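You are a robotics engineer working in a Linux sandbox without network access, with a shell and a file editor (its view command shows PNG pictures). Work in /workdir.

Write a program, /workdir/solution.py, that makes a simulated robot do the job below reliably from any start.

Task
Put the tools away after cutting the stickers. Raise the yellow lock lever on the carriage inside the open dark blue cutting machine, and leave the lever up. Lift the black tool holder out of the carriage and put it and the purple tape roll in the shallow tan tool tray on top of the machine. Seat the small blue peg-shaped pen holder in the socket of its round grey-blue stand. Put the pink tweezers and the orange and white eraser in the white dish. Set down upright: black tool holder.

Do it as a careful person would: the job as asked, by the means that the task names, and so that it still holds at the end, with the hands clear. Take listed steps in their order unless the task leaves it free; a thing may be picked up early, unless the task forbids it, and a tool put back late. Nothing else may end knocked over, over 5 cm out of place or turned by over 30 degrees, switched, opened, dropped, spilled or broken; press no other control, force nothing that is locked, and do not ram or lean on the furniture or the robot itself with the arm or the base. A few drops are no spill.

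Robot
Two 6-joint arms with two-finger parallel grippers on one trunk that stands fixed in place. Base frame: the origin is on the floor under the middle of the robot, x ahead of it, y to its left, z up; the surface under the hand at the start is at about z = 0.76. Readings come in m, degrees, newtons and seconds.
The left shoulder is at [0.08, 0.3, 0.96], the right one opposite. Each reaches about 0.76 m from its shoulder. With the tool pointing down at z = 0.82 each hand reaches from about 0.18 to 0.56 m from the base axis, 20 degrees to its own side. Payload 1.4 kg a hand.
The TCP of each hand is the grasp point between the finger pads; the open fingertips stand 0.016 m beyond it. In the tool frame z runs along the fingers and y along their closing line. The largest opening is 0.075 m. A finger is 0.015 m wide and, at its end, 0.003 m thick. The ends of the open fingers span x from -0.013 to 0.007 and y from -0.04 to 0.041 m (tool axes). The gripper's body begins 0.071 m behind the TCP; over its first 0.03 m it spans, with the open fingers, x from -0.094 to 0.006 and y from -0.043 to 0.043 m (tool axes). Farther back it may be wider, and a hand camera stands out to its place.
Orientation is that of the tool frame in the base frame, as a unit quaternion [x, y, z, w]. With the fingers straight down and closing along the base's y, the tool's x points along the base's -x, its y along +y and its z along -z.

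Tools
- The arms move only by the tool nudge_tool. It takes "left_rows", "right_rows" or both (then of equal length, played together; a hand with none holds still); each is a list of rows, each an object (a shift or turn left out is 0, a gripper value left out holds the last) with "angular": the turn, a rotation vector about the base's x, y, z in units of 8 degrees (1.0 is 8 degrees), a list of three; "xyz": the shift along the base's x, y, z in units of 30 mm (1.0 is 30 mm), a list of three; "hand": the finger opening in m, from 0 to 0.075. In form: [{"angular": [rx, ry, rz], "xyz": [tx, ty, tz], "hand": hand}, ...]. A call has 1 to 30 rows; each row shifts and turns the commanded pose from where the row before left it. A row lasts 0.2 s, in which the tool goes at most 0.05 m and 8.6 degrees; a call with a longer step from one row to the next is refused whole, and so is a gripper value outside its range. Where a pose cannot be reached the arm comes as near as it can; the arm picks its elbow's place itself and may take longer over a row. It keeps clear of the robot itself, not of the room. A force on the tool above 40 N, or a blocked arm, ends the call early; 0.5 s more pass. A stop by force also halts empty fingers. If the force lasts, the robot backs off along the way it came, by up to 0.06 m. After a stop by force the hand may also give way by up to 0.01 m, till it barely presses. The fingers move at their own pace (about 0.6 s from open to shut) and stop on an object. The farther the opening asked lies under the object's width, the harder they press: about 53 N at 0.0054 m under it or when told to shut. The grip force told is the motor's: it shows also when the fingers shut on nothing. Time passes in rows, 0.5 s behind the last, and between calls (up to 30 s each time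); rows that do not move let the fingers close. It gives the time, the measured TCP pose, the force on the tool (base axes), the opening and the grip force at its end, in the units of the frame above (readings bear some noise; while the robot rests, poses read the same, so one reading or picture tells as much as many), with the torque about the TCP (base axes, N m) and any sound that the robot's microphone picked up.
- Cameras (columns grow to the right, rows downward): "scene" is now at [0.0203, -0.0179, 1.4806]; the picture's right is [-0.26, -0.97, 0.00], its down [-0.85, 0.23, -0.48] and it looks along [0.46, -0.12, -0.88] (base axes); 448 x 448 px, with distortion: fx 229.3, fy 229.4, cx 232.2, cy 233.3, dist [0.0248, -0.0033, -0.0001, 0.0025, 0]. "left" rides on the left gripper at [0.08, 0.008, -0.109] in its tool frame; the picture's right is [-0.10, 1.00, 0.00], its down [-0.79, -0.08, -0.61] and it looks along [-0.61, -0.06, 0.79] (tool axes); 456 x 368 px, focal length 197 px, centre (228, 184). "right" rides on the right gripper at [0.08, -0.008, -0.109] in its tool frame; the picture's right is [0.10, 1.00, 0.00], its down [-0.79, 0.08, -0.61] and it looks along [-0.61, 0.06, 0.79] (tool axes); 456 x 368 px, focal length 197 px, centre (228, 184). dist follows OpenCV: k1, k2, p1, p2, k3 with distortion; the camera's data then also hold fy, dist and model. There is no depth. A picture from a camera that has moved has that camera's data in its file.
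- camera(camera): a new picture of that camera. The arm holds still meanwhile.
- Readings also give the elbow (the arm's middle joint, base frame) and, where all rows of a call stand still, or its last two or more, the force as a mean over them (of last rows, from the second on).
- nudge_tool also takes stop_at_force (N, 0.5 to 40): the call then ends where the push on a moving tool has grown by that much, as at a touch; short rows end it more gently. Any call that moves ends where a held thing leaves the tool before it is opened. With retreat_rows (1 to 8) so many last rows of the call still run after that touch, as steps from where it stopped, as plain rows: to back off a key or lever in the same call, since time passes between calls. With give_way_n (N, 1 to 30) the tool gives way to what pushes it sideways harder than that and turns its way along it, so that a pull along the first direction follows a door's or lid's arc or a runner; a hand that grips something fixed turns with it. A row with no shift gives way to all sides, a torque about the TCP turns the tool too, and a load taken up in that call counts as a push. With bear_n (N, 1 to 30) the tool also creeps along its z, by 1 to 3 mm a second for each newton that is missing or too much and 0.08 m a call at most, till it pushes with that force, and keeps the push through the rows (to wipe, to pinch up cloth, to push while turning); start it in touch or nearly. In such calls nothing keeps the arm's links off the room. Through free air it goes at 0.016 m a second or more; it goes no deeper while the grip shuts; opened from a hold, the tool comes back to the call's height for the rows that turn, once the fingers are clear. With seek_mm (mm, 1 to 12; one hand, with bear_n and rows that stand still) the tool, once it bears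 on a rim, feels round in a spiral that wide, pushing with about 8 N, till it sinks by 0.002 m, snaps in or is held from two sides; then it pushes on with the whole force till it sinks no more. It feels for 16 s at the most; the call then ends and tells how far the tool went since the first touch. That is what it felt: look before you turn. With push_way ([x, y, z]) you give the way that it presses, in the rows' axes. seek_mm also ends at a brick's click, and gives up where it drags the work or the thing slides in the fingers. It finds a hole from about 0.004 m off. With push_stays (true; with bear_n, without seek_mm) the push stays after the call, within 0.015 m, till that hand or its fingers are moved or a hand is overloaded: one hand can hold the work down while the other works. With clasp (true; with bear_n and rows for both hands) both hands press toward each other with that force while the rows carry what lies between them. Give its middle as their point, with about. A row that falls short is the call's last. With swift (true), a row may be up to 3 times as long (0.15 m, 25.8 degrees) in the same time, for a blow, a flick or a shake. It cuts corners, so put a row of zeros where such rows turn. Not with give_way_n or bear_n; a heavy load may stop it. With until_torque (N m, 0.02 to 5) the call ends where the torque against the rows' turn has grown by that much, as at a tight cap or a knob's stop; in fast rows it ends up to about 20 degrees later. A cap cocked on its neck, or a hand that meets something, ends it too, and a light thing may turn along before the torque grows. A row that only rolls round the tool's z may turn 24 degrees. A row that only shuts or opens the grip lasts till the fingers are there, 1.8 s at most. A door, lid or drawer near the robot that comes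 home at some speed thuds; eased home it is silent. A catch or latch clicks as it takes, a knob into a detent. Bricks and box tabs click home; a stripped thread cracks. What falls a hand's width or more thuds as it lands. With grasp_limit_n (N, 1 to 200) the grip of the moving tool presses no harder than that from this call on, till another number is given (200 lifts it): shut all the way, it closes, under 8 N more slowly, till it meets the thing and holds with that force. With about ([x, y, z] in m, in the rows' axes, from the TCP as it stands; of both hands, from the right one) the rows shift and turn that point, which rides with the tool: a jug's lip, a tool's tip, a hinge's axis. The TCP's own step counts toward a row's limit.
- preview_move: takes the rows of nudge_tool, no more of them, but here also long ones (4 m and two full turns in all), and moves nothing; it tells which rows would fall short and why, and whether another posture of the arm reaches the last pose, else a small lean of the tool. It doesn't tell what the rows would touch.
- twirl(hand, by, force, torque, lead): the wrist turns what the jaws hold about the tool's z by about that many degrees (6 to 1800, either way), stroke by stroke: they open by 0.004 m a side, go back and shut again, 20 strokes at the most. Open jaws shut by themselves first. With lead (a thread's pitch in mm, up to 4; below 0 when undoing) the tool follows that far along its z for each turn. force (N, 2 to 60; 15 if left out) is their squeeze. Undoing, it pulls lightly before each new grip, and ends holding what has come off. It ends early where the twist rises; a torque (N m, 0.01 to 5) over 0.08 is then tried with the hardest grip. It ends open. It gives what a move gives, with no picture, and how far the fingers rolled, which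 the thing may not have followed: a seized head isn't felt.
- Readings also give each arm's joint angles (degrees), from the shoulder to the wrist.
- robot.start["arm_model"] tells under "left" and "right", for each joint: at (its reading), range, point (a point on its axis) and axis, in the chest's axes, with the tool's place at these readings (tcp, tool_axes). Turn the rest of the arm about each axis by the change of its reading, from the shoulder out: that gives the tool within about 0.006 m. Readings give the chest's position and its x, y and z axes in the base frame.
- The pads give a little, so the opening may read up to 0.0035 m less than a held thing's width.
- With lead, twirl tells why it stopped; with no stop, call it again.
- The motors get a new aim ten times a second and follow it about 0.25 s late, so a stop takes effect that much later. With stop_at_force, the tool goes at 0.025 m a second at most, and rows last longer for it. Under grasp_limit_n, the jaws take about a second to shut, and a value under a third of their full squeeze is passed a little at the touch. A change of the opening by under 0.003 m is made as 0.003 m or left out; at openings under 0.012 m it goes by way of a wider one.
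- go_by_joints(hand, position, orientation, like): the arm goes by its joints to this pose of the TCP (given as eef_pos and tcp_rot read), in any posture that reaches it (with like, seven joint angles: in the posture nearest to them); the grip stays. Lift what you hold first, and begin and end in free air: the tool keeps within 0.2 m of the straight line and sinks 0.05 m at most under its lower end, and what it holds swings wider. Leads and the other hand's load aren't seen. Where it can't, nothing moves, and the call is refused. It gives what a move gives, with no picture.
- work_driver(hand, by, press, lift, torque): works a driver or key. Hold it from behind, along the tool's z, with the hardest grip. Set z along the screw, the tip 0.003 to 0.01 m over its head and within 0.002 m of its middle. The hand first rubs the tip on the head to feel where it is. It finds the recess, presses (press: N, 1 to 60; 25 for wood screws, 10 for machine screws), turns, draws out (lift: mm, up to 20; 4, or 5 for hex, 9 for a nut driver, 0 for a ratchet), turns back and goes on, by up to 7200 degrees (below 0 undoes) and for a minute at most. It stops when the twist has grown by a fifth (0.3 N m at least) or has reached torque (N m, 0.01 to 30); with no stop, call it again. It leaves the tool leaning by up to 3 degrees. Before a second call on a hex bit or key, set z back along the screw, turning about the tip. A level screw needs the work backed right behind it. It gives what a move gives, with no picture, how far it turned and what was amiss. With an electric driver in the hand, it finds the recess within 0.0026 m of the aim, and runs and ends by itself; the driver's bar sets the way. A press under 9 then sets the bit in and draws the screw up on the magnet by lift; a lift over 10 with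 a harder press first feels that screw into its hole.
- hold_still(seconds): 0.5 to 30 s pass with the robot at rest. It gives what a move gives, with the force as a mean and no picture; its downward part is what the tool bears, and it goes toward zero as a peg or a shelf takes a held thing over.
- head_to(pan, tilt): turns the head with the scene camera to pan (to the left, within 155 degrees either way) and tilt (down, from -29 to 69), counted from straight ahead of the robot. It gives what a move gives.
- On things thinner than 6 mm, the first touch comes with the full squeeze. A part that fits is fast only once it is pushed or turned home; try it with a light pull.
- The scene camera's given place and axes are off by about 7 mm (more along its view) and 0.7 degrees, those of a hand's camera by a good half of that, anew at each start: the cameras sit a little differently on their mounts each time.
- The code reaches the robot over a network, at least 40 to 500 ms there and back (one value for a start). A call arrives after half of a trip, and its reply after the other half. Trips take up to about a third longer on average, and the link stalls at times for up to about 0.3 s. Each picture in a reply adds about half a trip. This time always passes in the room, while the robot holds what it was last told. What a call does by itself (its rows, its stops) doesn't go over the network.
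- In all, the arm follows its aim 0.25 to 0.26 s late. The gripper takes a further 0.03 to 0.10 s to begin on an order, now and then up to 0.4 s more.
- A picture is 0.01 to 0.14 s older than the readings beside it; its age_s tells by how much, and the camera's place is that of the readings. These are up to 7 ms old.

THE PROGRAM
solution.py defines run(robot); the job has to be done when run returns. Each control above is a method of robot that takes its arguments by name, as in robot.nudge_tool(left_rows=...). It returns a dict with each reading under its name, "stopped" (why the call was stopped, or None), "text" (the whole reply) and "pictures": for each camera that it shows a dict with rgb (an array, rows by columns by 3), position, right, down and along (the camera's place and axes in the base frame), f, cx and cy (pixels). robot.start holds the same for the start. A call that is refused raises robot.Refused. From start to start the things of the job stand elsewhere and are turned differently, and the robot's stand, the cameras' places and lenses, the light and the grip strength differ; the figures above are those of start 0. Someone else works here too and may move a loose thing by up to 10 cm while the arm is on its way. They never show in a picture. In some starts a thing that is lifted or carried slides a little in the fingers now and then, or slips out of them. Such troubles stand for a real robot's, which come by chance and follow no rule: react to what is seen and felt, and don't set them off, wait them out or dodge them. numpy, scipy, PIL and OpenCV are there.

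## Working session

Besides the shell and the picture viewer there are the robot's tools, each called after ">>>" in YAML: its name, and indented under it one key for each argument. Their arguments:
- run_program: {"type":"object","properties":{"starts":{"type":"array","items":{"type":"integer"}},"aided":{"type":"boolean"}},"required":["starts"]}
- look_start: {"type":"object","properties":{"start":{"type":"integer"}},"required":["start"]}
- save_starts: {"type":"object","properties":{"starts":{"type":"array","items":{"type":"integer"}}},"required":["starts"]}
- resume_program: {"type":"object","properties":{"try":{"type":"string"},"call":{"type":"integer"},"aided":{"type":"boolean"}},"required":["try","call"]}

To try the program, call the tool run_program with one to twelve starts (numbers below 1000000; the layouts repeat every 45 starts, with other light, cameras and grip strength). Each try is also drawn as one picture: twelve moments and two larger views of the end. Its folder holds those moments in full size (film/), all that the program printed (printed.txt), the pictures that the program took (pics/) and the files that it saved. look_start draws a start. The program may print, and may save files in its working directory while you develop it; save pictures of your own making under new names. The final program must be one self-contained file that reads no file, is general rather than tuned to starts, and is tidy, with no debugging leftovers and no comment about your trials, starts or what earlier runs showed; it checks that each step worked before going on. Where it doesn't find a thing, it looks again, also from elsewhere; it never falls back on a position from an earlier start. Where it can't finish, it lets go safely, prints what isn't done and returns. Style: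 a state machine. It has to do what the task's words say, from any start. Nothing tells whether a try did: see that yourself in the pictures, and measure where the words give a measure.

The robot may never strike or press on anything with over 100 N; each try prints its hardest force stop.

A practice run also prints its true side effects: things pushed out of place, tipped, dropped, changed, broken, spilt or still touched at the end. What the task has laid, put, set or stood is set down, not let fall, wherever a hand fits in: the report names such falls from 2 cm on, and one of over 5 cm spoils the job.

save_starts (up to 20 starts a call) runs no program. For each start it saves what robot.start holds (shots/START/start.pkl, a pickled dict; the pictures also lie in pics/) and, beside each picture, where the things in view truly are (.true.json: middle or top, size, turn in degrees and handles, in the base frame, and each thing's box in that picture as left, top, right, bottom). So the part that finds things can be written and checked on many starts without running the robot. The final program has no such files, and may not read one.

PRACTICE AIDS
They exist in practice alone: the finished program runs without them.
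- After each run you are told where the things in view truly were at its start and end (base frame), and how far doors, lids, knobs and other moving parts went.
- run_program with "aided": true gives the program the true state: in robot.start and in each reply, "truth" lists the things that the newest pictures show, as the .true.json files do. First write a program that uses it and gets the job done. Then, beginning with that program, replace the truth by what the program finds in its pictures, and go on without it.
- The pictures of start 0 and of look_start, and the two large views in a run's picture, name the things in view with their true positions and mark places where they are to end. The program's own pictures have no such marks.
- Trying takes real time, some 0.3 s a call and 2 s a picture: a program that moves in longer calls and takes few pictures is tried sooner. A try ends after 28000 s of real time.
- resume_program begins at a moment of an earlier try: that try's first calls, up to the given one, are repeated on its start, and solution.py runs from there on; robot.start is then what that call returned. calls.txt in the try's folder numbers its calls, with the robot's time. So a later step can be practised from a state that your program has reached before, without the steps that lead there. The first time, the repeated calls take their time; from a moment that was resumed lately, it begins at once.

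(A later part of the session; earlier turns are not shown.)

```bash
cd /workdir && python dev/pics.py 044_start210 157 160 184 185 188 191 201 204 207 && cat dev/pics.py | head -30; cat dev/tail.py | head -120
```

```text
import sys,cv2,numpy as np,glob
# pics.py RUN n n n ... : pictures by file number
ims=[]
for n in sys.argv[2:]:
    f=glob.glob(f'/workdir/runs/{sys.argv[1]}/pics/{int(n):03d}_*.png')[0]; im=cv2.imread(f); im=(255*(im/255.)**.7).astype('uint8')
    if 'scene' not in f: im=im[::-1,::-1].copy()
    im=cv2.resize(im,(456,368)); cv2.putText(im,n,(3,14),0,.45,(0,255,255)); ims.append(im)
while len(ims)%3: ims.append(ims[0]*0)
cv2.imwrite('/workdir/view/a.png',np.vstack([np.hstack(ims[i:i+3]) for i in range(0,len(ims),3)]))


# ---- development only
import pickle as _pickle, time as _time
np.set_printoptions(precision=1, suppress=True, linewidth=170)
_R = None
NAMES = {HOLDER:'contour holder',TAPE:'washi tape',PEN:'pen holder',TWEEZERS:'craft tweezers',ERASER:'eraser',STAND:'holder stand',DISH:'sorting dish'}
class _Rec:
    def __init__(s, robot):
        s._r=robot; s.start=robot.start; s.Refused=robot.Refused; s.L=[('start',{},robot.start)]; s.truth={}; s.t=0; s.M=None; s.old=[]
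        import os
        if os.path.exists('/workdir/dev/replay.txt'):
            r,n=open('/workdir/dev/replay.txt').read().split(); s.old=_pickle.load(open(f'/workdir/runs/{r}/log.pkl','rb'))[:int(n)+1]; s.start=s.old[0][2]; s.L=[s.old[0]]
        s.note(s.start); s.out=open('out.txt','w'); s.job=None
    def note(s,o):
        s.fresh=[]
        for t in o.get('truth',[]) or []:
            if 'centre' in t or 'centre' not in s.truth.get(t['name'],{}): s.truth[t['name']]=t; s.fresh.append(t['name'])
        h=s.truth.get('craft plotter')
        if h and 'centre' in h and s.M is None:
            a=np.radians(h['yaw']+90); s.M=frame(yawed(h['yaw']+90),np.array([*h['centre'][:2],0])-yawed(h['yaw']+90)@[.032,0,0])
    def fault(s,n,kw):
        import os,json
        if 'faults' not in s.__dict__:
            F=json.load(open('/workdir/dev/faults.json')) if os.path.exists('/workdir/dev/faults.json') else {}
            s.faults=dict(F.get(os.getcwd().split('start')[-1].split('/')[0],F.get('any',{})))
        a=s.job and s.job.arm
        if n=='nudge_tool' and a and a.load and a.load.kind.name in s.faults:
            k=a.load.kind.name; s.faults[k]-=1
            if s.faults[k]<=0:
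                R=kw[a.side+'_rows']; R=R[:max(1,int(round(len(R)*(1+s.faults.pop(k)))))]
                s._r.nudge_tool(**{a.side+'_rows':R})
                s._r.nudge_tool(**{a.side+'_rows':[{'hand':min(.075,a.opening+.02)},{},{}]}); o=s._r.nudge_tool(**{a.side+'_rows':[{'hand':0.},{},{},{}]})
                trace('INJECT drop',k,apply(a.base,o[a.side+'_eef_pos'])*1e3); o['stopped']='dropped'
                return o
        return getattr(s._r,n)(**kw)
    def __getattr__(s,n):
        def f(**kw):
            if len(s.L)<len(s.old):
                assert s.old[len(s.L)][0]==n,(len(s.L),n,s.old[len(s.L)][0]); o=s.old[len(s.L)][2]
                if isinstance(o,str): s.L.append((n,kw,o)); raise s.Refused(o)
            else:
                try: o=s.fault(n,kw)
                except s.Refused as e: s.L.append((n,kw,str(e))); raise
            s.L.append((n,kw,o)); s.note(o); s.t=o.get('t',s.t)
            if 'heard' in o.get('text',''): trace('  heard',o['text'].split('heard')[1][:60].strip())
            if n=='camera' and s.job and s.job.arm and s.job.arm.side==kw['camera']:
                a=s.job.arm; o['est']=dict(mount=a.mount,load=a.load and (a.load.kind.name,a.load.pose),cast=a.cast,pose=a.pose,opening=a.opening)
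                if a.load and NAMES[a.load.kind] in s.fresh and s.M is not None:
                    t=s.truth[NAMES[a.load.kind]]; P=a.pose@a.load.pose; e=Sighting(a.load.kind,P,0,0).middle-apply(inverse(s.M),t['centre'])
                    trace('  load err',e*1e3,'tilt est %.1f true'%np.degrees(np.arccos(min(1,P[2,2]))),t['tilt'],'w %.1f'%(a.opening*1e3))
            return o
        return f
def trace(*a):
    if _R: print('%3d %4.0f'%(len(_R.L)-1,_R.t),*a,file=_R.out,flush=True)
def note_look(a,p):
    if _R and 'est' in _R.L[-1][2]: _R.L[-1][2]['est'].update(pose=a.pose,sure=p.sure,load=a.load and (a.load.kind.name,a.load.pose))
def note_move(a):
    if _R and a.load and NAMES[a.load.kind] in _R.fresh and _R.M is not None and 'centre' in _R.truth[NAMES[a.load.kind]]:
        t=_R.truth[NAMES[a.load.kind]]; P=a.pose@a.load.pose; e=np.r_[a.pose[:3,:3].T@(apply(inverse(_R.M),t['centre'])-Sighting(a.load.kind,P,0,0).middle)*1e3,t['tilt']-np.degrees(np.arccos(min(1,P[2,2])))]
        if abs(e-getattr(a.load,"was",0)).max()>6: trace('  SLIDE? tool xyz, tilt',e,'w %.1f'%(a.opening*1e3))
        a.load.was=e
def fmt(a,b): return twist_between(a,b)*([1/DEG]*3+[1e3]*3)
def describe(P):
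    z=P[:3,2]; h=np.degrees(np.arctan2(-P[0,1],P[1,1])); l=np.degrees(np.arctan2(z[:2]@[np.cos(h*DEG),np.sin(h*DEG)],-z[2])); return '%.0f/%.0f'%(h,l)+('/r%.0f'%np.degrees(np.arcsin(P[2,1])) if abs(P[2,1])>.05 else '')
def trace_thing(job,s):
    t=_R.truth.get(NAMES[s.kind]) if _R else None; e=''
    if t and _R.M is not None and ('centre' in t or 'top' in t): e='err %s'%((s.middle-apply(inverse(_R.M),t.get('centre',t.get('top'))))[:2]*1e3)
    trace('  saw',s.kind.name,'%.2f'%s.score+'*'*s.exact,np.round(s.middle*1e3).astype(int),'hd %.0f'%heading_of(s.pose),'' if s.upright else 'LYING',e)
def drill(job,name,count,seed=0):
    import os
    kind=[k for k in CHORES if k.name==name][0]; rng=np.random.default_rng(int(os.getcwd().split('start')[-1].split('/')[0])+seed)
    real=job.choose; left=[count]; home=[]
    if kind is not HOLDER: job.done={LEVER,*CHORES}-{kind}
    def topple():
        job.chore=kind; job.done.discard(kind); job.tries.clear(); job.failures.clear(); left[0]-=1; th=job.things[kind]
        for _ in range(300):
            if kind is HOLDER:
                p=np.array([(-.03,rng.uniform(-.05,.1),.792),(rng.uniform(-.19,-.07),rng.uniform(-.05,.2),COVER_TOP),(rng.uniform(-.19,-.07),rng.uniform(-.05,.2),COVER_TOP),(.07,rng.uniform(.03,.17),TRAY_FLOOR)][rng.integers(4)]); break
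            p=(home[0]+yawed(rng.uniform(0,360))@[rng.uniform(.02,.09),0,0])*[1,1,0]+TABLE*UP
            if -.335<p[0] and (p[0]<-.24 or abs(p[1])>.27+.038*(p[0]>-.1)) and all(apart(p,o.middle)>.045+o.kind.radius for o in job.things.values() if o.kind is not kind): break
        plan=None
        while plan is None:
            T=frame(turn(yawed(rng.uniform(0,360))@[rng.uniform(18,30)*DEG,0,0]),p+rng.uniform(.008,.025)*UP)@frame(yawed(np.arange(0,360,10)))
            plan=plan_grasp(job.arms,th,PEG_GRIPS,(T,np.zeros(36)),job.obstacles(),job.obstacles(),[])
        job.plan=plan; job.use(plan.arm,th.middle); job.travel(raised(job.arm,job.grasp_pose(),.06)); job.arm.look()
        if th.in_sleeve: job.extract()
        else:
            job.arm.fingers(.04); job.arm.glide(job.grasp_pose(),speed=.04); job.arm.look(); job.arm.settle(job.grasp_pose()); job.close_on_thing(); job.arm.glide(moved(job.arm.pose,.045*UP),speed=.03)
        job.hover((T,np.zeros(36))); job.arm.glide(job.release,speed=.04); job.arm.load=None; job.arm.fingers(.06); job.arm.retreat(withdrawn(job.arm.pose,.05),.06)
        trace('INJECT topple',p*1e3); job.lose(kind,p)
        return job.survey
    def choose():
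        if kind in job.things and not home: home.append(job.things[kind].middle)
        if kind is HOLDER:
            job.done|=set(CHORES)-{kind}
            if LEVER not in job.done: return real()
        if left[0] and kind in job.things and (kind in job.done or left[0]==count and job.things[kind].upright):
            if kind is PEN and kind in job.done:
                s=job.things[STAND].pose[:3,3]; job.things[PEN]=Sighting(PEN,frame(origin=s+4*MM*UP),TABLE+4*MM,1,True)
            return topple
        return real()
    job.choose=choose; job.run()
def run(robot):
    global _R
    _R=_Rec(robot); t0=_time.process_time()
    try:
        _R.job=Job(_R)
        import json,os
        F=json.load(open('/workdir/dev/faults.json'))
        if 'drill' in F: drill(_R.job,*F['drill'])
        else:
            if os.getcwd().split('start')[-1].split('/')[0] in F.get('giveup',{}):
                global MOST_SETBACKS
                MOST_SETBACKS=1; name=F['giveup'][os.getcwd().split('start')[-1].split('/')[0]]; job=_R.job; real=job.hover
                def hover(t):
                    ok=real(t)
                    if job.chore.name==name: raise Setback('INJECT give up')
                    return ok
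                job.hover=hover
```

View /workdir/view/a.png

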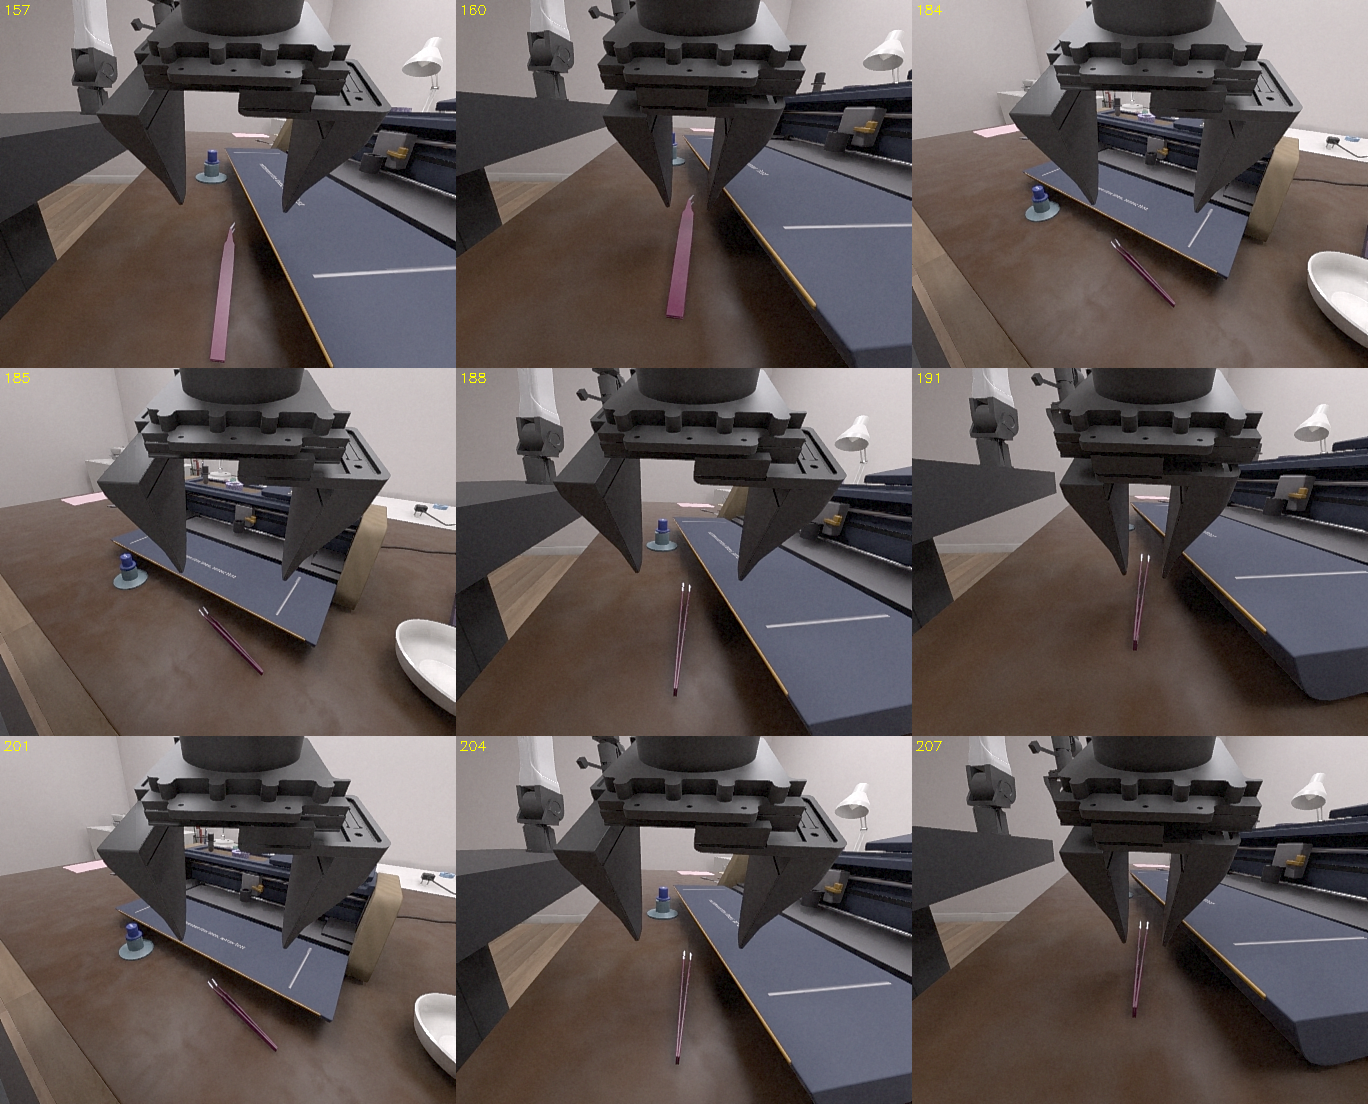

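```bash
cd /workdir && sed -n 140,175p runs/044_start210/calls.txt | tr '\n' ';'; echo; sed -n 120,140p dev/tail.py; cat src/p4_arm.py
```

```text
140 293.4 s camera;141 295.3 s head_to;142 295.4 s camera;143 297.4 s head_to;144 297.5 s camera;145 299.8 s head_to;146 299.9 s camera;147 302.5 s head_to;148 302.6 s camera;149 309.9 s nudge_tool;150 313.0 s nudge_tool;151 314.4 s nudge_tool;152 314.5 s camera;153 316.5 s camera;154 319.7 s nudge_tool;155 319.8 s camera;156 321.8 s nudge_tool;157 323.6 s nudge_tool;158 323.7 s camera;159 326.6 s nudge_tool;160 333.2 s nudge_tool;161 335.2 s nudge_tool;162 336.9 s head_to;163 337.0 s camera;164 345.6 s nudge_tool;165 348.8 s nudge_tool;166 350.0 s nudge_tool;167 350.1 s camera;168 355.1 s nudge_tool;169 355.2 s camera;170 357.1 s nudge_tool;171 359.0 s nudge_tool;172 359.1 s camera;173 361.9 s nudge_tool;174 368.6 s nudge_tool;175 370.6 s nudge_tool;
                job.hover=hover
            if os.getcwd().split('start')[-1].split('/')[0] in F.get('blind',[]):
                global stands_in_tray
                stands_in_tray=lambda *a: False
            _R.job.run()
    except Exception:
        import traceback; trace(traceback.format_exc()); raise
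    finally:
        trace('cpu %.0f'%(_time.process_time()-t0))
        if _R.M is not None:
            for k,n in NAMES.items():
                t=_R.truth.get(n,{})
                if 'centre' in t: trace('last',n,np.round(apply(inverse(_R.M),t['centre'])*1e3),t.get('tilt'))
        _pickle.dump(_R.L,open('log.pkl','wb'))


# ---------------------------------------------------------------- the arms

class Setback(Exception):
    """A step did not go as planned."""


class Arm:
    """One arm, steered by where its hand truly is in the machine's frame.

    The joint readings are off by some degrees. A Kalman filter learns those errors
    from the hand camera's views of the machine: six joint offsets, a twist of the
    hand, a shift of the shoulder, and six joint plays that fade as the arm moves on.
    """

    JOINTS = [0, 1, 3, 4, 5, 6]
    FRICTION = np.array([0.22, 0.8, 0.5, 0.45, 0.28, 0.3]) * DEG
    LASTING = np.r_[np.array([0.8, 0.4, 0.4, 2.2, 1.6, 2.6, 0.25, 0.25, 0.25]) * DEG,
                    np.array([0.7, 0.7, 0.7, 12, 12, 3]) * MM]
    PLAY = np.array([0.16, 0.1, 0.15, 0.15, 0.2, 0.15]) * DEG
    STRAIGHTEST_ELBOW = 21 * DEG
    # The readings trail an elbow that is nearly straight, so at these angles it bends so little in a row.
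    ELBOW_PACE = np.array([(24, 30, 36, 44), (0.25, 0.5, 1.5, 9)]) * DEG

    def __init__(self, robot, side):
        self.robot, self.side = robot, side
        self.sign = 1 if side == "left" else -1
        model = robot.start["arm_model"][side]
        self.chest = frame(np.array(robot.start["chest axes"]).T, robot.start["chest position"])
        self.zero = np.radians(model["at"])[self.JOINTS]
        self.limits = np.radians(model["range"])[self.JOINTS].T
        self.limits[0, 2] = max(self.limits[0, 2], self.STRAIGHTEST_ELBOW)
        self.axes = unit(model["axis"])[self.JOINTS]
        self.hubs = np.array(model["point"])[self.JOINTS]
        self.tool = frame(Rotation.from_matrix(np.array(model["tool_axes"]).T).as_matrix(), model["tcp"])
        self.base = np.eye(4)
        self.errors = np.zeros(21)
        self.doubt = np.diag(np.r_[self.LASTING, self.PLAY] ** 2)
        self.lag = np.array([-self.FRICTION, self.FRICTION])
        self.take_readings(robot.start)
        self.command = self.seen_at = self.angles
        self.mount = inverse(self.read_pose) @ Picture(robot.start["pictures"][side], 1).pose
        self.cast = np.ones(3)
        self.load = None
        self.oriented, self.clicks = False, 0

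    # kinematics

    def chain(self, angles, base):
        """The tool's pose by the readings, its twist for each joint, and the joints' places."""
        pose, axes, hubs = frame(origin=np.zeros(angles.shape[:-1] + (3,))) @ base @ self.chest, [], []
        rotations = turn(self.axes * (angles - self.zero)[..., None])
        links = frame(rotations, self.hubs - times(rotations, self.hubs))
        for joint in range(6):
            axes.append(times(pose[..., :3, :3], self.axes[joint]))
            hubs.append(apply(pose, self.hubs[joint]))
            pose = pose @ links[..., joint, :, :]
        pose, axes, hubs = pose @ self.tool, np.stack(axes, -2), np.stack(hubs, -2)
        swing = np.cross(axes, pose[..., None, :3, 3] - hubs)
        return pose, np.swapaxes(np.concatenate([axes, swing], -1), -1, -2), hubs

    def as_read(self, angles):
        return self.chain(angles, np.eye(4))[:2]

    def as_true(self, angles):
        """The tool's estimated true pose, its twist for each joint, and for each error."""
        pose, jacobian, hubs = self.chain(angles, self.base)
        effect = np.zeros(angles.shape[:-1] + (6, 21))
        effect[..., :6] = jacobian
        effect[..., :3, 6:9] = effect[..., 3:, 9:12] = pose[..., :3, :3]
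        effect[..., 3:, 12:15] = np.eye(3)
        effect[..., 15:] = jacobian * self.fading(angles)[..., None, None]
        overhang = apply(pose, [-0.03, 0, -0.125])[..., None, :] - hubs[..., 3:5, :]
        sag = 0.12 * np.einsum("...ij,...ji->...j", jacobian[..., :3, 3:5], np.cross(UP, overhang))
        return twisted(pose, effect @ self.errors + times(jacobian[..., 3:5], sag)), jacobian, effect

    def fading(self, angles):
        return np.exp(-np.linalg.norm(angles - self.seen_at, axis=-1) / (25 * DEG))

    def solve(self, poses, start=None, model=None, margin=2 * DEG, lever=0.2, elbow=0):
        """Joint angles for poses, and whether they reach them. The lever weighs turns against shifts."""
        angles = np.broadcast_to(self.angles if start is None else start, poses.shape[:-2] + (6,))
        low, high = self.limits + [[margin], [-margin]]
        low[2] = max(low[2], elbow)
        weight = np.array([lever, lever, lever, 1, 1, 1])
        for _ in range(25):
            pose, jacobian = (model or self.as_true)(angles)[:2]
            miss, jacobian = twist_between(pose, poses) * weight, jacobian * weight[:, None]
            if abs(miss).max() < 1e-5:
                break
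            pull = times(np.swapaxes(jacobian, -1, -2), miss)
            free = np.where(pull > 0, angles < high, angles > low)
            jacobian = jacobian * free[..., None, :]
            normal = np.swapaxes(jacobian, -1, -2) @ jacobian
            damping = 2e-5 + 0.2 * np.linalg.norm(miss, axis=-1)[..., None, None] ** 2
            step = np.linalg.solve(normal + damping * np.eye(6), (pull * free)[..., None])[..., 0]
            angles = np.clip(angles + step / np.maximum(1, abs(step).max(-1, keepdims=True) / 0.4), low, high)
        return angles, np.linalg.norm(miss, axis=-1) < 0.5 * MM

    def reach(self, poses, start=None, slack=1):
        """Joint angles for poses; where one is just out of reach, the tool's lean gives way."""
        angles, reached = self.solve(poses, start)
        if not reached.all():
            angles = self.solve(poses, angles, lever=0.03)[0]
            miss = twist_between(self.as_true(angles)[0], poses)
            trace("  stretch", abs(miss.reshape(-1, 6)).max(0) * ([1 / DEG] * 3 + [1e3] * 3))  # dev
            if abs(miss[..., :3]).max() > slack * 12 * DEG or abs(miss[..., 3:]).max() > slack * 4 * MM:
                raise Setback(f"the {self.side} arm can't reach there")
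        return angles

    def facing(self, poses):
        """An easy posture turned toward each pose, to start solving from."""
        x, y, _ = np.moveaxis(apply(inverse(self.base @ self.chest) @ poses, WRIST) - self.hubs[0], -1, 0)
        return self.zero + np.multiply.outer(np.arctan2(y, x) * self.axes[0, 2] - self.zero[0], np.eye(6)[0])

    def strain(self, angles):
        """A cost that grows near the joints' limits and near a stretched or singular posture."""
        margins = np.minimum(angles - self.limits[0], self.limits[1] - angles)
        jacobian = self.as_read(angles)[1] * np.array([0.2, 0.2, 0.2, 1, 1, 1])[:, None]
        weakest = np.linalg.svd(jacobian, compute_uv=False)[..., -1]
        return 5 * np.exp(-margins / (6 * DEG)).sum(-1) + (0.04 / (weakest + 1e-3)) ** 2

    @property
    def shoulder(self):
        return apply(self.base @ self.chest, self.hubs[0] + (self.hubs[1] - self.hubs[0]) * UP)

    @property
    def pose(self):
        return self.as_true(self.angles)[0]

    def take_readings(self, reply):
        side = self.side
        rotation = Rotation.from_quat(reply[side + "_tcp_rot"]).as_matrix()
        self.read_pose = frame(rotation, reply[side + "_eef_pos"])
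        read = np.radians(reply[side + "_joint angles"])[self.JOINTS]
        self.angles = self.solve(self.read_pose, read, self.as_read, -20 * DEG)[0]
        self.opening = reply[side + "_gripper_width"]

    # seeing

    def picture(self):
        picture = Picture(self.robot.camera(camera=self.side)["pictures"][self.side], self.cast)
        picture.blind = picture.covered(hand_parts(self.opening), self.mount, 3)
        return picture

    def calibrate_camera(self):
        """Finds the camera's place on the hand from the open fingers against a light background."""
        shot = self.robot.camera(camera=self.side)["pictures"][self.side]
        self.cast = colour_cast(shot["rgb"])
        match = search(finger_edges(self.opening), Picture(shot, self.cast), self.mount,
                       doubt_of(0.3, 4), self.mount[:3, 3])
        if match.score > 0.8:
            self.mount = match.camera
        return match.score > 0.8

    def take_bearings(self, picture):
        """Corrects the hand's pose by the machine's edges in the picture; tells if they were found."""
        keep = np.r_[np.ones(15), np.full(6, self.fading(self.angles))]
        self.errors, self.seen_at = self.errors * keep, self.angles
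        self.doubt = self.doubt * np.outer(keep, keep) + np.diag(
            np.r_[0.03 * self.LASTING, self.PLAY * np.sqrt(1.1 - keep[15:] ** 2)] ** 2)
        pose, _, effect = self.as_true(self.angles)
        doubt = effect @ self.doubt @ effect.T
        match = Match(MACHINE, picture, pose @ self.mount, doubt, pose[:3, 3])
        if match.score < 0.8 or np.trace(doubt[:3, :3]) > DEG ** 2:
            match = search(MACHINE, picture, pose @ self.mount, doubt * 1.5, pose[:3, 3])
        self.last_match = match  # dev
        if match.score < 0.6 or match.count * match.score ** 2 < 25:
            return False
        gain = self.doubt @ effect.T @ np.linalg.inv(doubt)
        left = np.linalg.inv(np.linalg.inv(doubt) + match.information)
        self.errors = self.errors + gain @ match.twist
        self.doubt = self.doubt - gain @ (doubt - left) @ gain.T
        return True

    def look(self):
        """A picture with the camera's true pose in the machine's frame."""
        picture = self.picture()
        if self.load:
            picture.blind |= picture.covered(self.load.kind.parts, inverse(self.load.pose) @ self.mount, 4)
        before = self.pose  # dev
        picture.sure = self.take_bearings(picture)
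        trace("  look", self.side, picture.sure, "%.2f" % self.last_match.score, self.last_match.count, fmt(before, self.pose))  # dev
        self.oriented |= picture.sure
        picture.pose = self.pose @ self.mount
        note_look(self, picture)  # dev
        return picture

    # moving

    def nudge(self, rows, **options):
        reply = self.robot.nudge_tool(**{self.side + "_rows": rows}, **options)
        self.take_readings(reply)
        self.clicks += "click" in (reply.get("heard") or "")
        note_move(self)  # dev
        if reply["stopped"]:
            self.command = self.angles
            raise Setback(f"the {self.side} arm was stopped: {reply['stopped']}")
        return reply

    def follow(self, path, learn=True):
        """Goes through joint angles, one a row, leading each joint by what its friction takes."""
        lead, anchor, commands = self.command - self.angles, self.angles, [self.command]
        resting, driven = 0.8 * self.lag + 0.2 * self.lag.mean(0), np.zeros((2, 6), bool)
        for angles in path:
            ways = np.array([anchor - angles, angles - anchor]) > 0.08 * DEG
            moving = ways.any(0)
            lead = np.where(moving, (self.lag * ways).sum(0), np.clip(lead, *resting))
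            anchor, driven = np.where(moving, angles, anchor), np.where(moving, ways, driven)
            commands.append(anchor + lead)
        complete = self.play(np.array(commands), np.r_[self.angles[2], path[:, 2]])
        behind = anchor - self.angles
        if not complete or learn and abs(behind).max() > 4.5 * DEG:
            trace("  resync", np.degrees(behind))  # dev
            self.command = self.angles + lead
        elif learn:
            self.lag += (0.2 * driven.any(0) + 0.25 * driven) * np.clip(behind, -self.FRICTION / 2, self.FRICTION / 2)

    def play(self, commands, elbows):
        """Sends commanded joint angles as rows that are short and slow enough; tells if none fell short."""
        poses = self.as_read(commands)[0]
        steps = twist_between(poses[:-1], poses[1:])
        sizes = np.c_[np.linalg.norm(steps.reshape(-1, 2, 3), axis=2) / [8.3 * DEG, 0.048],
                      abs(np.diff(elbows)) / np.interp(np.minimum(elbows[1:], elbows[:-1]), *self.ELBOW_PACE)]
        rows = [as_row(step / parts) for step, parts in zip(steps, 1 + sizes.max(1).astype(int)) for _ in range(parts)]
        rows += [{}] * (6 if elbows[-3:].min() < 33 * DEG else 0)
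        replies = [self.nudge(rows[first:first + 30]) for first in range(0, len(rows), 30)]
        self.command = commands[-1]
        return not any("out of reach" in reply["text"] for reply in replies)

    def glide(self, *poses, speed=0.08, learn=True, slack=1):
        """Goes along straight lines through poses, easing in and out."""
        corners = np.array([self.pose, *poses])
        steps = twist_between(corners[:-1], corners[1:])
        lengths = np.maximum(np.linalg.norm(steps[:, 3:], axis=1), 0.2 * np.linalg.norm(steps[:, :3], axis=1))
        run = np.r_[0, np.cumsum(lengths + 1e-9)]
        place = np.interp(eased(run[-1] / speed) * run[-1], run, np.arange(len(run)))
        leg = np.minimum(place.astype(int), len(steps) - 1)
        self.follow(self.reach(twisted(corners[leg], steps[leg] * (place - leg)[:, None]), slack=slack), learn)

    def retreat(self, pose, speed):
        """Goes toward a pose in free air as straight as the joints allow."""
        self.glide(pose, speed=speed, learn=False, slack=5)

    def settle(self, pose, tolerance=1 * MM):
        """Corrects the last millimetres in free air; tells if the hand has at least come close."""
        for slack in (1, 1, 1, 2, 2, 2):
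            if not self.is_near(pose, slack * tolerance):
                self.glide(pose, speed=0.02)
        return self.is_near(pose, 8 * MM)

    def is_near(self, pose, distance):
        return np.linalg.norm(pose[:3, 3] - self.pose[:3, 3]) < distance

    def sink(self, pose, tolerance, speed=0.012):
        """Goes down slowly to the pose; tells if nothing kept the hand above it."""
        self.glide(pose, speed=speed, learn=False)
        trace("  sink", fmt(pose, self.pose))  # dev
        return self.pose[2, 3] - pose[2, 3] < tolerance

    def touch_down(self, pose, beyond):
        """Sinks to the pose, and at most that much farther, until something bears the hand."""
        for depth in np.arange(2 * MM, beyond + MM, 3 * MM):
            if not self.sink(moved(pose, -depth * UP), 3.5 * MM):
                break

    def swing(self, *postures):
        """Goes through joint angles at an even pace."""
        corners = np.array([self.angles, *postures])
        pace = np.array([3.0, 3.0, 2.5, 1.6, 1.6, 1.6])
        run = np.r_[0, np.cumsum((abs(np.diff(corners, axis=0)) * pace).max(1) + 1e-9)]
        times_of = eased(run[-1] * 1.2) * run[-1]
        self.follow(np.array([np.interp(times_of, run, column) for column in corners.T]).T)

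    def relax(self):
        """Takes all lead out of the command, so that the hand stays put when contact changes."""
        self.play(np.linspace(self.command, self.angles, 3), np.full(3, self.angles[2]))

    def holds(self):
        return self.load is not None and self.load.grip.fits(self.opening)

    def fingers(self, opening, force=200):
        self.nudge([{"hand": float(opening)}, {}], grasp_limit_n=force)


def as_row(twist):
    return {"angular": (twist[:3] / (8 * DEG)).tolist(), "xyz": (twist[3:] / 0.03).tolist()}


def eased(seconds):
    """The share of a move that is done after each row."""
    count = int(np.ceil(seconds * 1.3 / 0.2)) + 1
    speed = np.minimum(1, np.minimum(np.arange(count) + 1, (count - np.arange(count)) * 0.6) / max(1, count / 4))
    return np.cumsum(speed) / speed.sum()
```

```bash
cd /workdir && cat src/p6_planning.py
```

```text
# ---------------------------------------------------------------- obstacles
# An obstacle is an upright prism: x, y, heading, half length, half width, ring, radius, top.
# It fills all within its radius of a rectangle or, if it is hollow, of a ring round that.

def block(xs, ys, top, place=np.eye(4)):
    middle = apply(place, [np.mean(xs) * MM, np.mean(ys) * MM, 0])
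    return (*middle[:2], heading_of(place), (np.ptp(xs) / 2 - 4) * MM, (np.ptp(ys) / 2 - 4) * MM,
            0, 4 * MM, top * MM)


FURNITURE = [
    block((-390, 2000), (-2000, 2000), 760),                                      # table
    block((-203, -50), (-229, 229), 795.5), block((-60, 140), (-230, 230), 792),  # cover, bed
    block((15, 140), (-230, 230), 886), block((15, 39), (-230, 230), 894),        # tray, its rim
    block((109, 140), (-230, 230), 894), block((15, 140), (206, 267), 895),
    block((15, 140), (-267, -6), 895), block((22, 125), (-225, -28), 927),        # control panel
    block((-70, 0), (230, 267), 845), block((-45, 140), (230, 267), 895),         # side panels
    block((-70, 0), (-267, -230), 845), block((-45, 140), (-267, -230), 895),
    (*SLEEVE[:2], 0, 0, 0, 0, 13 * MM, 0.8335),
]
# The robot's base plate and the arms' feet, in the robot's frame.
ROBOT_STAND = [((-70, 166), (-405, 405), 875), ((0, 130), (240, 360), 1010), ((0, 130), (-360, -240), 1010)]
DISH_SHAPE = np.array([(0, 5), (22, 5), (33, 8), (47, 20), (56, 39), (60, 41)]) * MM


def prisms(sighting):
    """A thing as obstacles."""
    if sighting.kind is DISH:
        return [(*sighting.middle[:2], 0, 0, 0, ring * MM, radius * MM, sighting.pose[2, 3] + top * MM)
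                for ring, radius, top in ((0, 40, 6), (48, 8, 15), (53, 5, 27), (57.5, 3, 41))]
    level, rows = frame(yawed(heading_of(sighting.pose))), []
    for part in sighting.kind.parts:
        points = apply(inverse(level) @ sighting.pose, part)
        middle, half = (points.min(0) + points.max(0)) / 2, np.ptp(points, axis=0) / 2
        radius = half[:2].min()
        rows.append((*apply(level, middle)[:2], heading_of(level), *(half[:2] - radius), 0, radius,
                     middle[2] + half[2]))
    return rows


def gaps(poses, spheres, obstacles):
    """For each pose, the distance of each of the spheres that ride on it to the nearest obstacle."""
    x, y, heading, half_length, half_width, ring, radius, top = np.transpose(obstacles)
    points = apply(poses[..., None, :, :], spheres[:, :3])[..., None]
    x, y, above = points[..., 0, :] - x, points[..., 1, :] - y, points[..., 2, :] - top
    cos, sin = np.cos(heading * DEG), np.sin(heading * DEG)
    beside = abs(np.hypot(np.maximum(abs(x * cos + y * sin) - half_length, 0),
                          np.maximum(abs(y * cos - x * sin) - half_width, 0)) - ring) - radius
    distance = np.hypot(np.maximum(beside, 0), np.maximum(above, 0)) + np.minimum(np.maximum(beside, above), 0)
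    return distance.min(-1) - spheres[:, 3]


def hand_spheres(arm, opening):
    """Spheres (x, y, z, radius in the tool frame) that cover the hand, its camera and the wrist."""
    fingers = (((-5, 5), 1.5, 14, 2), ((-14, 4), 2, 4, 3), ((-21, 4), 3, -6, 3), ((-35, 2), 7, -25, 6),
               ((-48, 0), 11, -45, 9), ((-62, -30, -2), 13, -63, 11))
    rows = [(x, side * (opening / MM / 2 + y), z, radius)
            for xs, y, z, radius in fingers for x in xs for side in (-1, 1)]
    rows += [(x, y, -85, 15) for x in (-80, -44, -8) for y in (-32, 0, 32)]
    rows += [(-44, 0, -120, 33), (-44, 0, -165, 33), (-44, 0, -215, 45), (15, 0, -120, 10), (48, 0, -120, 10),
             (82, 8 * arm.sign, -112, 18)]
    return np.array(rows) * MM


# ---------------------------------------------------------------- planning

class Grip:
    """A way to hold a thing, with lengths in mm and angles in degrees.

    The fingers go round it at the opening and shut on its width, with their tips that far above
    its foot and the pad's point over one of the spots along its x. They come from one of the
    sides; a skew from that side is one that a round thing doesn't mind or a light one turns by.
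    In a loose grip the thing may swivel, and it is the pad's point that is so far above its foot.
    """

    def __init__(self, width, opening, tips, force, pad=(-1, 0, 9), spots=(0,), sides=(0,),
                 skews=range(0, 360, 10), rolls=(0,), leans=range(-40, 69, 3), cost=0, loose=False):
        self.width, self.opening, self.force, self.loose = width * MM, opening * MM, force, loose
        spot, side, skew, lean, roll = np.array(list(product(spots, sides, skews, leans, rolls))).T
        rotation = turn(np.outer(roll, [DEG, 0, 0])) @ aim(0, lean)
        origin = -rotation @ pad * MM
        lowest = np.array([pad]) * MM if loose else cuboid((-7, 7), (-width / 2 - 2, width / 2 + 2), [16])
        origin[:, 2] = tips * MM - (rotation[:, 2] @ lowest.T).min(1)
        place = np.outer(spot, [MM, 0, 0])
        self.tools = frame(yawed(side + skew), place) @ frame(rotation, origin)
        self.holds = inverse(frame(yawed(side), place) @ frame(rotation, origin))
        self.costs = cost + (roll / 10) ** 2 + ((spot - spots[0]) / 20) ** 2
        self.plain = np.nonzero((self.costs == cost) & (skew == 0) & np.isin(lean, leans[::3]))[0]

    def fits(self, opening):
        """Whether shut fingers with this opening have the thing between them."""
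        return 0.4 * self.width < opening < self.width + 4 * MM


ROLLS = (-24, -12, 0, 12, 24)
PEG_GRIPS, TOPPLED_GRIPS = ([Grip(17.4, opening, tips, 200, leans=range(-40, 78, 3), cost=cost)
                             for opening, cost in ((40, 0), (29, 2))] for tips in (36, 38))
SLEEVE_GRIPS = [Grip(17.4, 30, tips, 200, (-1, 0, 10), leans=range(50, 69, 2), cost=cost)
                for tips, cost in ((34.5, 0), (37, 1.5))]
COLLAR_GRIPS = [Grip(27, opening, 31, 20, (-1, 0, 10), leans=range(-175, 180, 5), cost=cost, loose=True)
                for opening, cost in ((46, 0), (37, 2))]
GRIPS = {
    HOLDER: PEG_GRIPS,
    PEN: PEG_GRIPS,
    TAPE: [Grip(45.5, 66, 1.5, 20), Grip(45.5, 58, 1.5, 20, cost=3)],
    TWEEZERS: [Grip(10.5, opening, 0.5, 200, (3, 0, 13), (5, 25, -15, -30, -45), (0, 180), (0,), cost=cost)
               for opening, cost in ((27, 0), (19, 1.5))]
    + [Grip(10.5, 20, 0.5, 200, (3, 0, 13), (20, 5), (0, 180), (0,), (-16, -8, 8, 16), cost=4),
       Grip(10.5, 36, 0.5, 200, (3, 0, 13), (5,), (0, 180), (-35, -20, 20, 35), (-8, 0, 8), cost=6)],
    ERASER: [Grip(22.5, 42, 1.5, 20, (-1, 0, 9), (-4, -16, 14), (0, 180), (0,), ROLLS),
             Grip(61, 75, 1.5, 20, (-1, 0, 9), (1,), (90, 270), (0,), (0,), cost=3),
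             Grip(22.5, 50, 1.5, 20, (-1, 0, 9), (-4,), (0, 180), (-25, 25), ROLLS, cost=5)],
}
DRAG_SPOTS = {TWEEZERS: (0, -20, 20, -45, 40), ERASER: (0, -20, 20)}


class Load:
    """A thing in the hand: its grip, and its pose in the tool frame."""

    def __init__(self, kind, grip, pose):
        self.kind, self.grip, self.pose = kind, grip, pose

    def spheres(self):
        points = apply(self.pose, self.kind.points[::1 + len(self.kind.points) // 40])
        return np.c_[points, np.full(len(points), 2 * MM)]


def spread(centres, tilts=((0, 0),), shifts=((0, 0),)):
    """Poses round the centres at every heading, tilted about and shifted (mm) along their x and y; and their tilts."""
    rows = np.array([(*centre, *shift, 0, *tilt, 0, heading) for centre, shift, tilt, heading
                     in product(centres, shifts, tilts, range(0, 360, 10))])
    poses = frame(yawed(rows[:, 9]), rows[:, :3]) @ frame(turn(rows[:, 6:9] * DEG), rows[:, 3:6] * MM)
    return poses, np.linalg.norm(rows[:, 6:9], axis=1)


def lowered(poses, points, surface):
    """The poses moved down or up until one of the points touches the surface, a function of places."""
    points = apply(poses[:, None], points)
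    return moved(poses, np.outer((surface(points) - points[..., 2]).max(1), UP))


def dish_goals(kind, things):
    dish = things[DISH]

    def bowl(points):
        return dish.pose[2, 3] + np.interp(apart(points, dish.middle), *DISH_SHAPE.T, right=0)

    if kind is TWEEZERS:
        poses = spread([dish.middle], product([0], (-34, -24, -17, -10, 10, 17, 24, 34)),
                       product((-22, 22), (-11, 11)))[0]
    else:
        tilts = [*product((-22, -11, 11, 22), [0]), *product([0], (-44, -33, -22, -11, 0, 11, 22, 33, 44))]
        poses = spread([dish.middle], tilts, [*product([0], (-26, -15, 0, 15, 26)), (-15, 0), (15, 0)])[0]
    poses = lowered(poses, np.linspace(kind.points, kind.points * [0, 1, 1], 12).reshape(-1, 3), bowl)
    falls = np.repeat([0, 7 * MM, 14 * MM], len(poses))
    poses = moved(np.tile(poses, (3, 1, 1)), np.outer(falls, UP))
    costs = (poses[:, 2, 3] - poses[:, 2, 3].min() + falls) / 0.006
    if kind is ERASER and TWEEZERS in things:
        ends = apply((inverse(things[TWEEZERS].pose) @ poses)[:, None], [(-0.03, 0, 0), (0.03, 0, 0)])[..., 1]
        costs += np.maximum(0.025 - abs(ends).min(1) * (ends.prod(1) > 0), 0) / 0.006
    return poses, costs


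def goals(kind, things):
    """The poses in which a thing may be let go where it belongs, and a cost for each."""
    if kind is PEN:
        return spread([things[STAND].pose[:3, 3] + 4 * MM * UP])
    if kind is HOLDER:
        spots = [(x, y, TRAY_FLOOR) for x in (0.07, 0.06, 0.053) for y in (0.03, 0.17)]
        poses, tilts = spread(spots, ((0, 0), (0, -2)))
        return poses, ((0.07 - poses[:, 0, 3]) / 0.01) ** 2 + 2 * tilts
    if kind is TAPE:
        spots = product((0.073, 0.066), (0.045, 0.07, 0.1, 0.13, 0.155), [TRAY_FLOOR])
        poses, tilts = spread(spots, product([0], range(-40, 1, 8)))
        nearest = apply(poses[:, None], kind.points)[..., 0].min(1)
        costs = (tilts / 12) ** 2 + (np.maximum(0.05 - nearest, 0) / 0.003) ** 2 + ((poses[:, 1, 3] - 0.1) / 0.06) ** 2
        if HOLDER in things:
            costs += 50 * (apart(poses[:, :3, 3], things[HOLDER].middle) < 0.074)
        return lowered(poses, kind.points, lambda points: TRAY_FLOOR), costs
    return dish_goals(kind, things)


def spare_poses(kind, things, lying):
    """Poses at free places, for putting a thing down on its way; a peg may have to lie, one on its head by degrees."""
    spots = [(x, y, TABLE) for x in (-0.31, -0.27 - 0.01 * (kind is TWEEZERS)) for y in np.arange(-0.36, 0.37, 0.06)]
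    spots += [(x, y, TABLE) for x in (-0.21, -0.14) for y in (-0.4, -0.33, 0.33, 0.4)]
    spots += [(-0.14, y, COVER_TOP) for y in np.arange(-0.15, 0.16, 0.06) if kind is not PEN]
    others = [thing for thing in things.values() if thing.kind is not kind]
    spots = [spot for spot in spots
             if all(apart(other.middle, spot) > other.kind.radius + kind.radius + 0.03 for other in others)]
    poses = spread(spots)[0][::2]
    if lying:
        tilt, height, _ = kind.rests[2 if things[kind].pose[2, 2] < -0.9 else 1]
        poses = poses[:, None] @ frame(turn([0, tilt * DEG, 0]), [-0.025, 0, height * MM]) @ frame(yawed([0, 180]))
    return poses.reshape(-1, 4, 4)


def raised(arm, poses, height):
    """The poses lifted; far ones are drawn in a little toward the shoulder so as to stay within reach."""
    inward = (arm.shoulder - poses[..., :3, 3]) * [1, 1, 0]
    slant = np.clip(2 * np.linalg.norm(inward, axis=-1, keepdims=True) - 0.8, 0, 0.2)
    return moved(poses, height * (UP + slant * unit(inward)))


def poised(arm, pose):
    """The pose from which the open fingers come down round a thing, within the plane between them."""
    way, across = raised(arm, pose, 0.022)[:3, 3] - pose[:3, 3], pose[:3, 1]
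    return moved(pose, way - across * (way @ across))


def withdrawn(poses, length):
    """The poses moved up and back along the fingers."""
    return moved(poses, length * unit(UP - poses[..., :3, 2]))


def rate(arm, poses, opening, obstacles):
    """What speaks against each tool pose: obstacles, a strained arm, a poor view. Inf rules it out."""
    costs = np.full(len(poses), np.inf)
    within = np.linalg.norm(apply(poses, WRIST) - arm.shoulder, axis=1) < 0.625
    spheres = hand_spheres(arm, opening)
    scale = np.clip(spheres[:, 3], 2 * MM, 6 * MM)
    near = np.nonzero(within & (poses[:, 2, 2] < 0))[0]
    room = gaps(poses[near], spheres, obstacles) / scale
    near, room = near[room.min(1) > -0.3], room[room.min(1) > -0.3]
    if len(near):
        poses, hovering = poses[near], raised(arm, poses[near], 0.04)
        angles, reached = arm.solve(poses, arm.facing(poses))
        above, reached_above = arm.solve(hovering, angles)
        marks = apply(inverse(hovering @ arm.mount)[:, None], np.r_[MACHINE.start, MACHINE.end])
        in_view = (abs(marks[..., :2]) < 0.95 * marks[..., 2:]).all(-1).sum(1)
        lean = np.arccos(np.minimum(-poses[:, 2, 2], 1)) / DEG
        allowed = np.minimum(gaps(arm.as_read(angles)[0], spheres, [block(*ROBOT_STAND[0])]),
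                             gaps(withdrawn(poses, 0.05), spheres, obstacles)).min(1) > 0
        cost = (np.exp(-room) @ scale / (2 * MM) + np.maximum(arm.strain(angles), arm.strain(above))
                + 2 * np.exp(-in_view / 8) + ((lean - 25) / 30) ** 2)
        costs[near] = np.where(reached & reached_above & allowed, cost, np.inf)
    return costs


def viewpoints(arm, point, obstacles):
    """Tool poses from which the hand's camera sees the point from well above, and a cost for each."""
    heading, lean, back = np.array(list(product(range(0, 360, 15), range(10, 71, 12), (0.06, 0.12, 0.19, 0.27)))).T
    height = max(point[2] + 0.12, 0.93 if arm.oriented else 1.0)
    poses = frame(aim(heading, lean), [*point[:2], height] - yawed(heading)[:, :, 0] * back[:, None])
    down = unit(apply(inverse(poses @ arm.mount), point))[:, 1]
    room = gaps(poses, hand_spheres(arm, 0.075), obstacles).min(1)
    sight = frame(origin=np.linspace(point, (poses @ arm.mount)[:, :3, 3], 10)[1:7])
    hidden = (gaps(sight, np.zeros((1, 4)), obstacles) < 0).sum((0, 2))
    return poses, (rate(arm, poses, 0.075, obstacles) + 10 * back + (np.maximum(down - 0.1, -0.1) / 0.4) ** 2
                   + 10 * (abs(down) > 0.55) + 20 * np.maximum(1 - room / 0.03, 0) + 3 * hidden)


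def alike(poses, pose):
    """Which of the poses are turned nearly like this one."""
    return np.linalg.norm(twist_between(poses, pose)[:, :3], axis=1) < 25 * DEG


def plan_poke(arms, way, rolls, obstacles):
    """The arm and the tool's axes that suit best for moving the shut fingertips along a way."""
    heading, lean, roll = np.array(list(product(range(-45, -14, 5), range(49, 77, 3), rolls))).T
    rotations = aim(heading, lean) @ yawed(roll)
    starts, ends = (frame(rotations, point - rotations @ [0, 0, 0.016]) for point in (way[0], way[-1]))
    awkward = (abs(heading + 20) + abs(lean - 55) + abs(roll) / 2) / 10
    costs = [rate(arm, starts, 0, obstacles) + rate(arm, ends, 0, FURNITURE[:3]) + awkward for arm in arms]
    if np.min(costs) == np.inf:
        raise Setback("neither arm reaches the lock lever")
    side, number = np.unravel_index(np.argmin(costs), np.shape(costs))
    return arms[side], rotations[number]


def plan_drag(arms, sighting, obstacles):
    """The arm, its tool pose with the shut fingertips on a flat thing, and the shift that gives it most room."""
    shifts = 0.05 * yawed(np.arange(0, 360, 15))[:, :, 0]
    way = moved(sighting.pose, np.multiply.outer(np.linspace(0, 1, 5), shifts))
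    body = np.linspace(sighting.kind.points, sighting.kind.points * [0, 1, 1], 4).reshape(-1, 3)
    room = gaps(way, np.c_[body, np.zeros(len(body))], [row for row in obstacles if row[-1] > TABLE + MM]).min(-1)
    free = (room >= np.minimum(room[0] - MM, 5 * MM)).all(0) & (way[-1, :, 0, 3] > TABLE_EDGE + 0.04)
    shift = shifts[np.argmax(room[-1] + free)]
    spot, heading, lean = np.array(list(product(DRAG_SPOTS[sighting.kind], range(0, 360, 15), range(-45, 50, 10)))).T
    tops = apply(sighting.pose, np.outer(spot, [MM, 0, 0]) + body[:, 2].max() * UP)
    corners = np.outer(np.sign(lean), [7 * MM, 0, 0]) + [0, 0, 0.016]
    poses = frame(aim(heading, lean), tops) @ frame(origin=-corners)
    costs = [rate(arm, poses, 0, obstacles) + rate(arm, moved(poses, shift), 0, obstacles) + abs(spot) / 15
             for arm in arms]
    if np.min(costs) == np.inf or not free.any():
        raise Setback(f"there is no way to get at the {sighting.kind.name}")
    side, number = np.unravel_index(np.argmin(costs), np.shape(costs))
    return arms[side], poses[number], shift


def plan_release(arm, load, targets, obstacles):
    """The cost and the tool pose of the best way to set the load down at one of the targets."""
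    order = np.argsort(targets[1])
    least, best = np.inf, None
    for batch in np.array_split(order, 1 + len(order) // 500):
        if targets[1][batch[0]] + 1 < least:
            poses = targets[0][batch] @ inverse(load.pose)
            costs = targets[1][batch] + rate(arm, poses, load.grip.width + 8 * MM, obstacles)
            if costs.min() < least:
                least, best = costs.min(), poses[costs.argmin()]
    return least, best


class Plan:
    """Which arm takes a thing, with which tool pose in the thing's frame, and the load that it then has."""

    def __init__(self, arm, tool, load, cost):
        self.arm, self.tool, self.load, self.cost = arm, tool, load, cost


def plan_grasp(arms, sighting, grips, targets, obstacles, target_obstacles, failures):
    """The best plan for taking a thing so that it can be set down at one of the targets, or None.

    It shuns tool poses like those that have failed, and fingertips beyond the table's edge.
    """
    options = []
    for arm, grip in product(arms, grips):
        poses = sighting.pose @ grip.tools
        tips = apply(poses[:, None], cuboid([0], np.array([-0.5, 0.5]) * grip.opening / MM, [16]))
        overhang = ((tips[..., 0] < TABLE_EDGE + 5 * MM) & (tips[..., 2] < TABLE + 0.01)).any(1)
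        costs = (grip.costs + rate(arm, poses, grip.opening, obstacles) + 6 * overhang
                 + sum(3 * alike(poses, failure) for failure in failures))
        options += [Plan(arm, grip.tools[i], Load(sighting.kind, grip, grip.holds[i]), costs[i])
                    for i in np.nonzero(costs < np.inf)[0]]
    least, best, tried = np.inf, None, set()
    for plan in sorted(options, key=lambda option: option.cost):
        key = (plan.arm, plan.load.grip, *np.round(plan.load.pose[:3, 2], 2))
        if key not in tried and plan.cost + 1 < least:
            tried.add(key)
            plan.cost += plan_release(plan.arm, plan.load, targets, target_obstacles)[0]
            if plan.cost < least:
                least, best = plan.cost, plan
    return best


def onward_costs(arms, kind, poses, targets, obstacles, target_obstacles):
    """For each pose of a thing, the cost of taking it from there to one of the targets in a plain grip."""
    costs, grip = np.full(len(poses), np.inf), GRIPS[kind][0]
    for arm, number in product(arms, grip.plain):
        release = plan_release(arm, Load(kind, grip, grip.holds[number]), targets, target_obstacles)[0]
        worth = costs > release + 1
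        if worth.any():
            total = release + rate(arm, poses[worth] @ grip.tools[number], grip.opening, obstacles)
            costs[worth] = np.minimum(costs[worth], total)
    return costs


def plan_route(arm, angles, spheres, obstacles):
    """Postures that take the hand to these joint angles, no higher than it needs to keep clear."""
    ends = np.array([arm.angles, angles])
    poses = arm.as_true(ends)[0]
    best, route = -np.inf, None
    for height in (0, 0.86, 0.9, 0.94, 0.98, 1.02, 1.06, 1.1):
        lifted = moved(poses, np.outer(np.maximum(height - poses[:, 2, 3], 0), UP))
        corners = np.array([ends[0], *(arm.solve(pose, end, elbow=min(end[2], 40 * DEG))[0]
                                       for pose, end in zip(lifted, ends)), ends[1]])
        room = gaps(arm.as_true(np.linspace(corners[:-1], corners[1:], 24, axis=1))[0], spheres, obstacles).min(-1)
        margin = min(room[1].min() - 0.025, room[0].min() - min(room[0, 0], 0.025) + 3 * MM,
                     room[2].min() - min(room[2, -1], 0.025) + 3 * MM)
        if margin > best:
            best, route = margin, corners[1:]
        if margin >= 0:
            break
    if best < -0.02:
        raise Setback(f"the {arm.side} arm has no clear way there")
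    return route
```

>>> save_starts:
  starts: [210]

```text
shots/210: start.pkl, pics/000_scene.true.json, pics/000_right.true.json, pics/000_left.true.json
```

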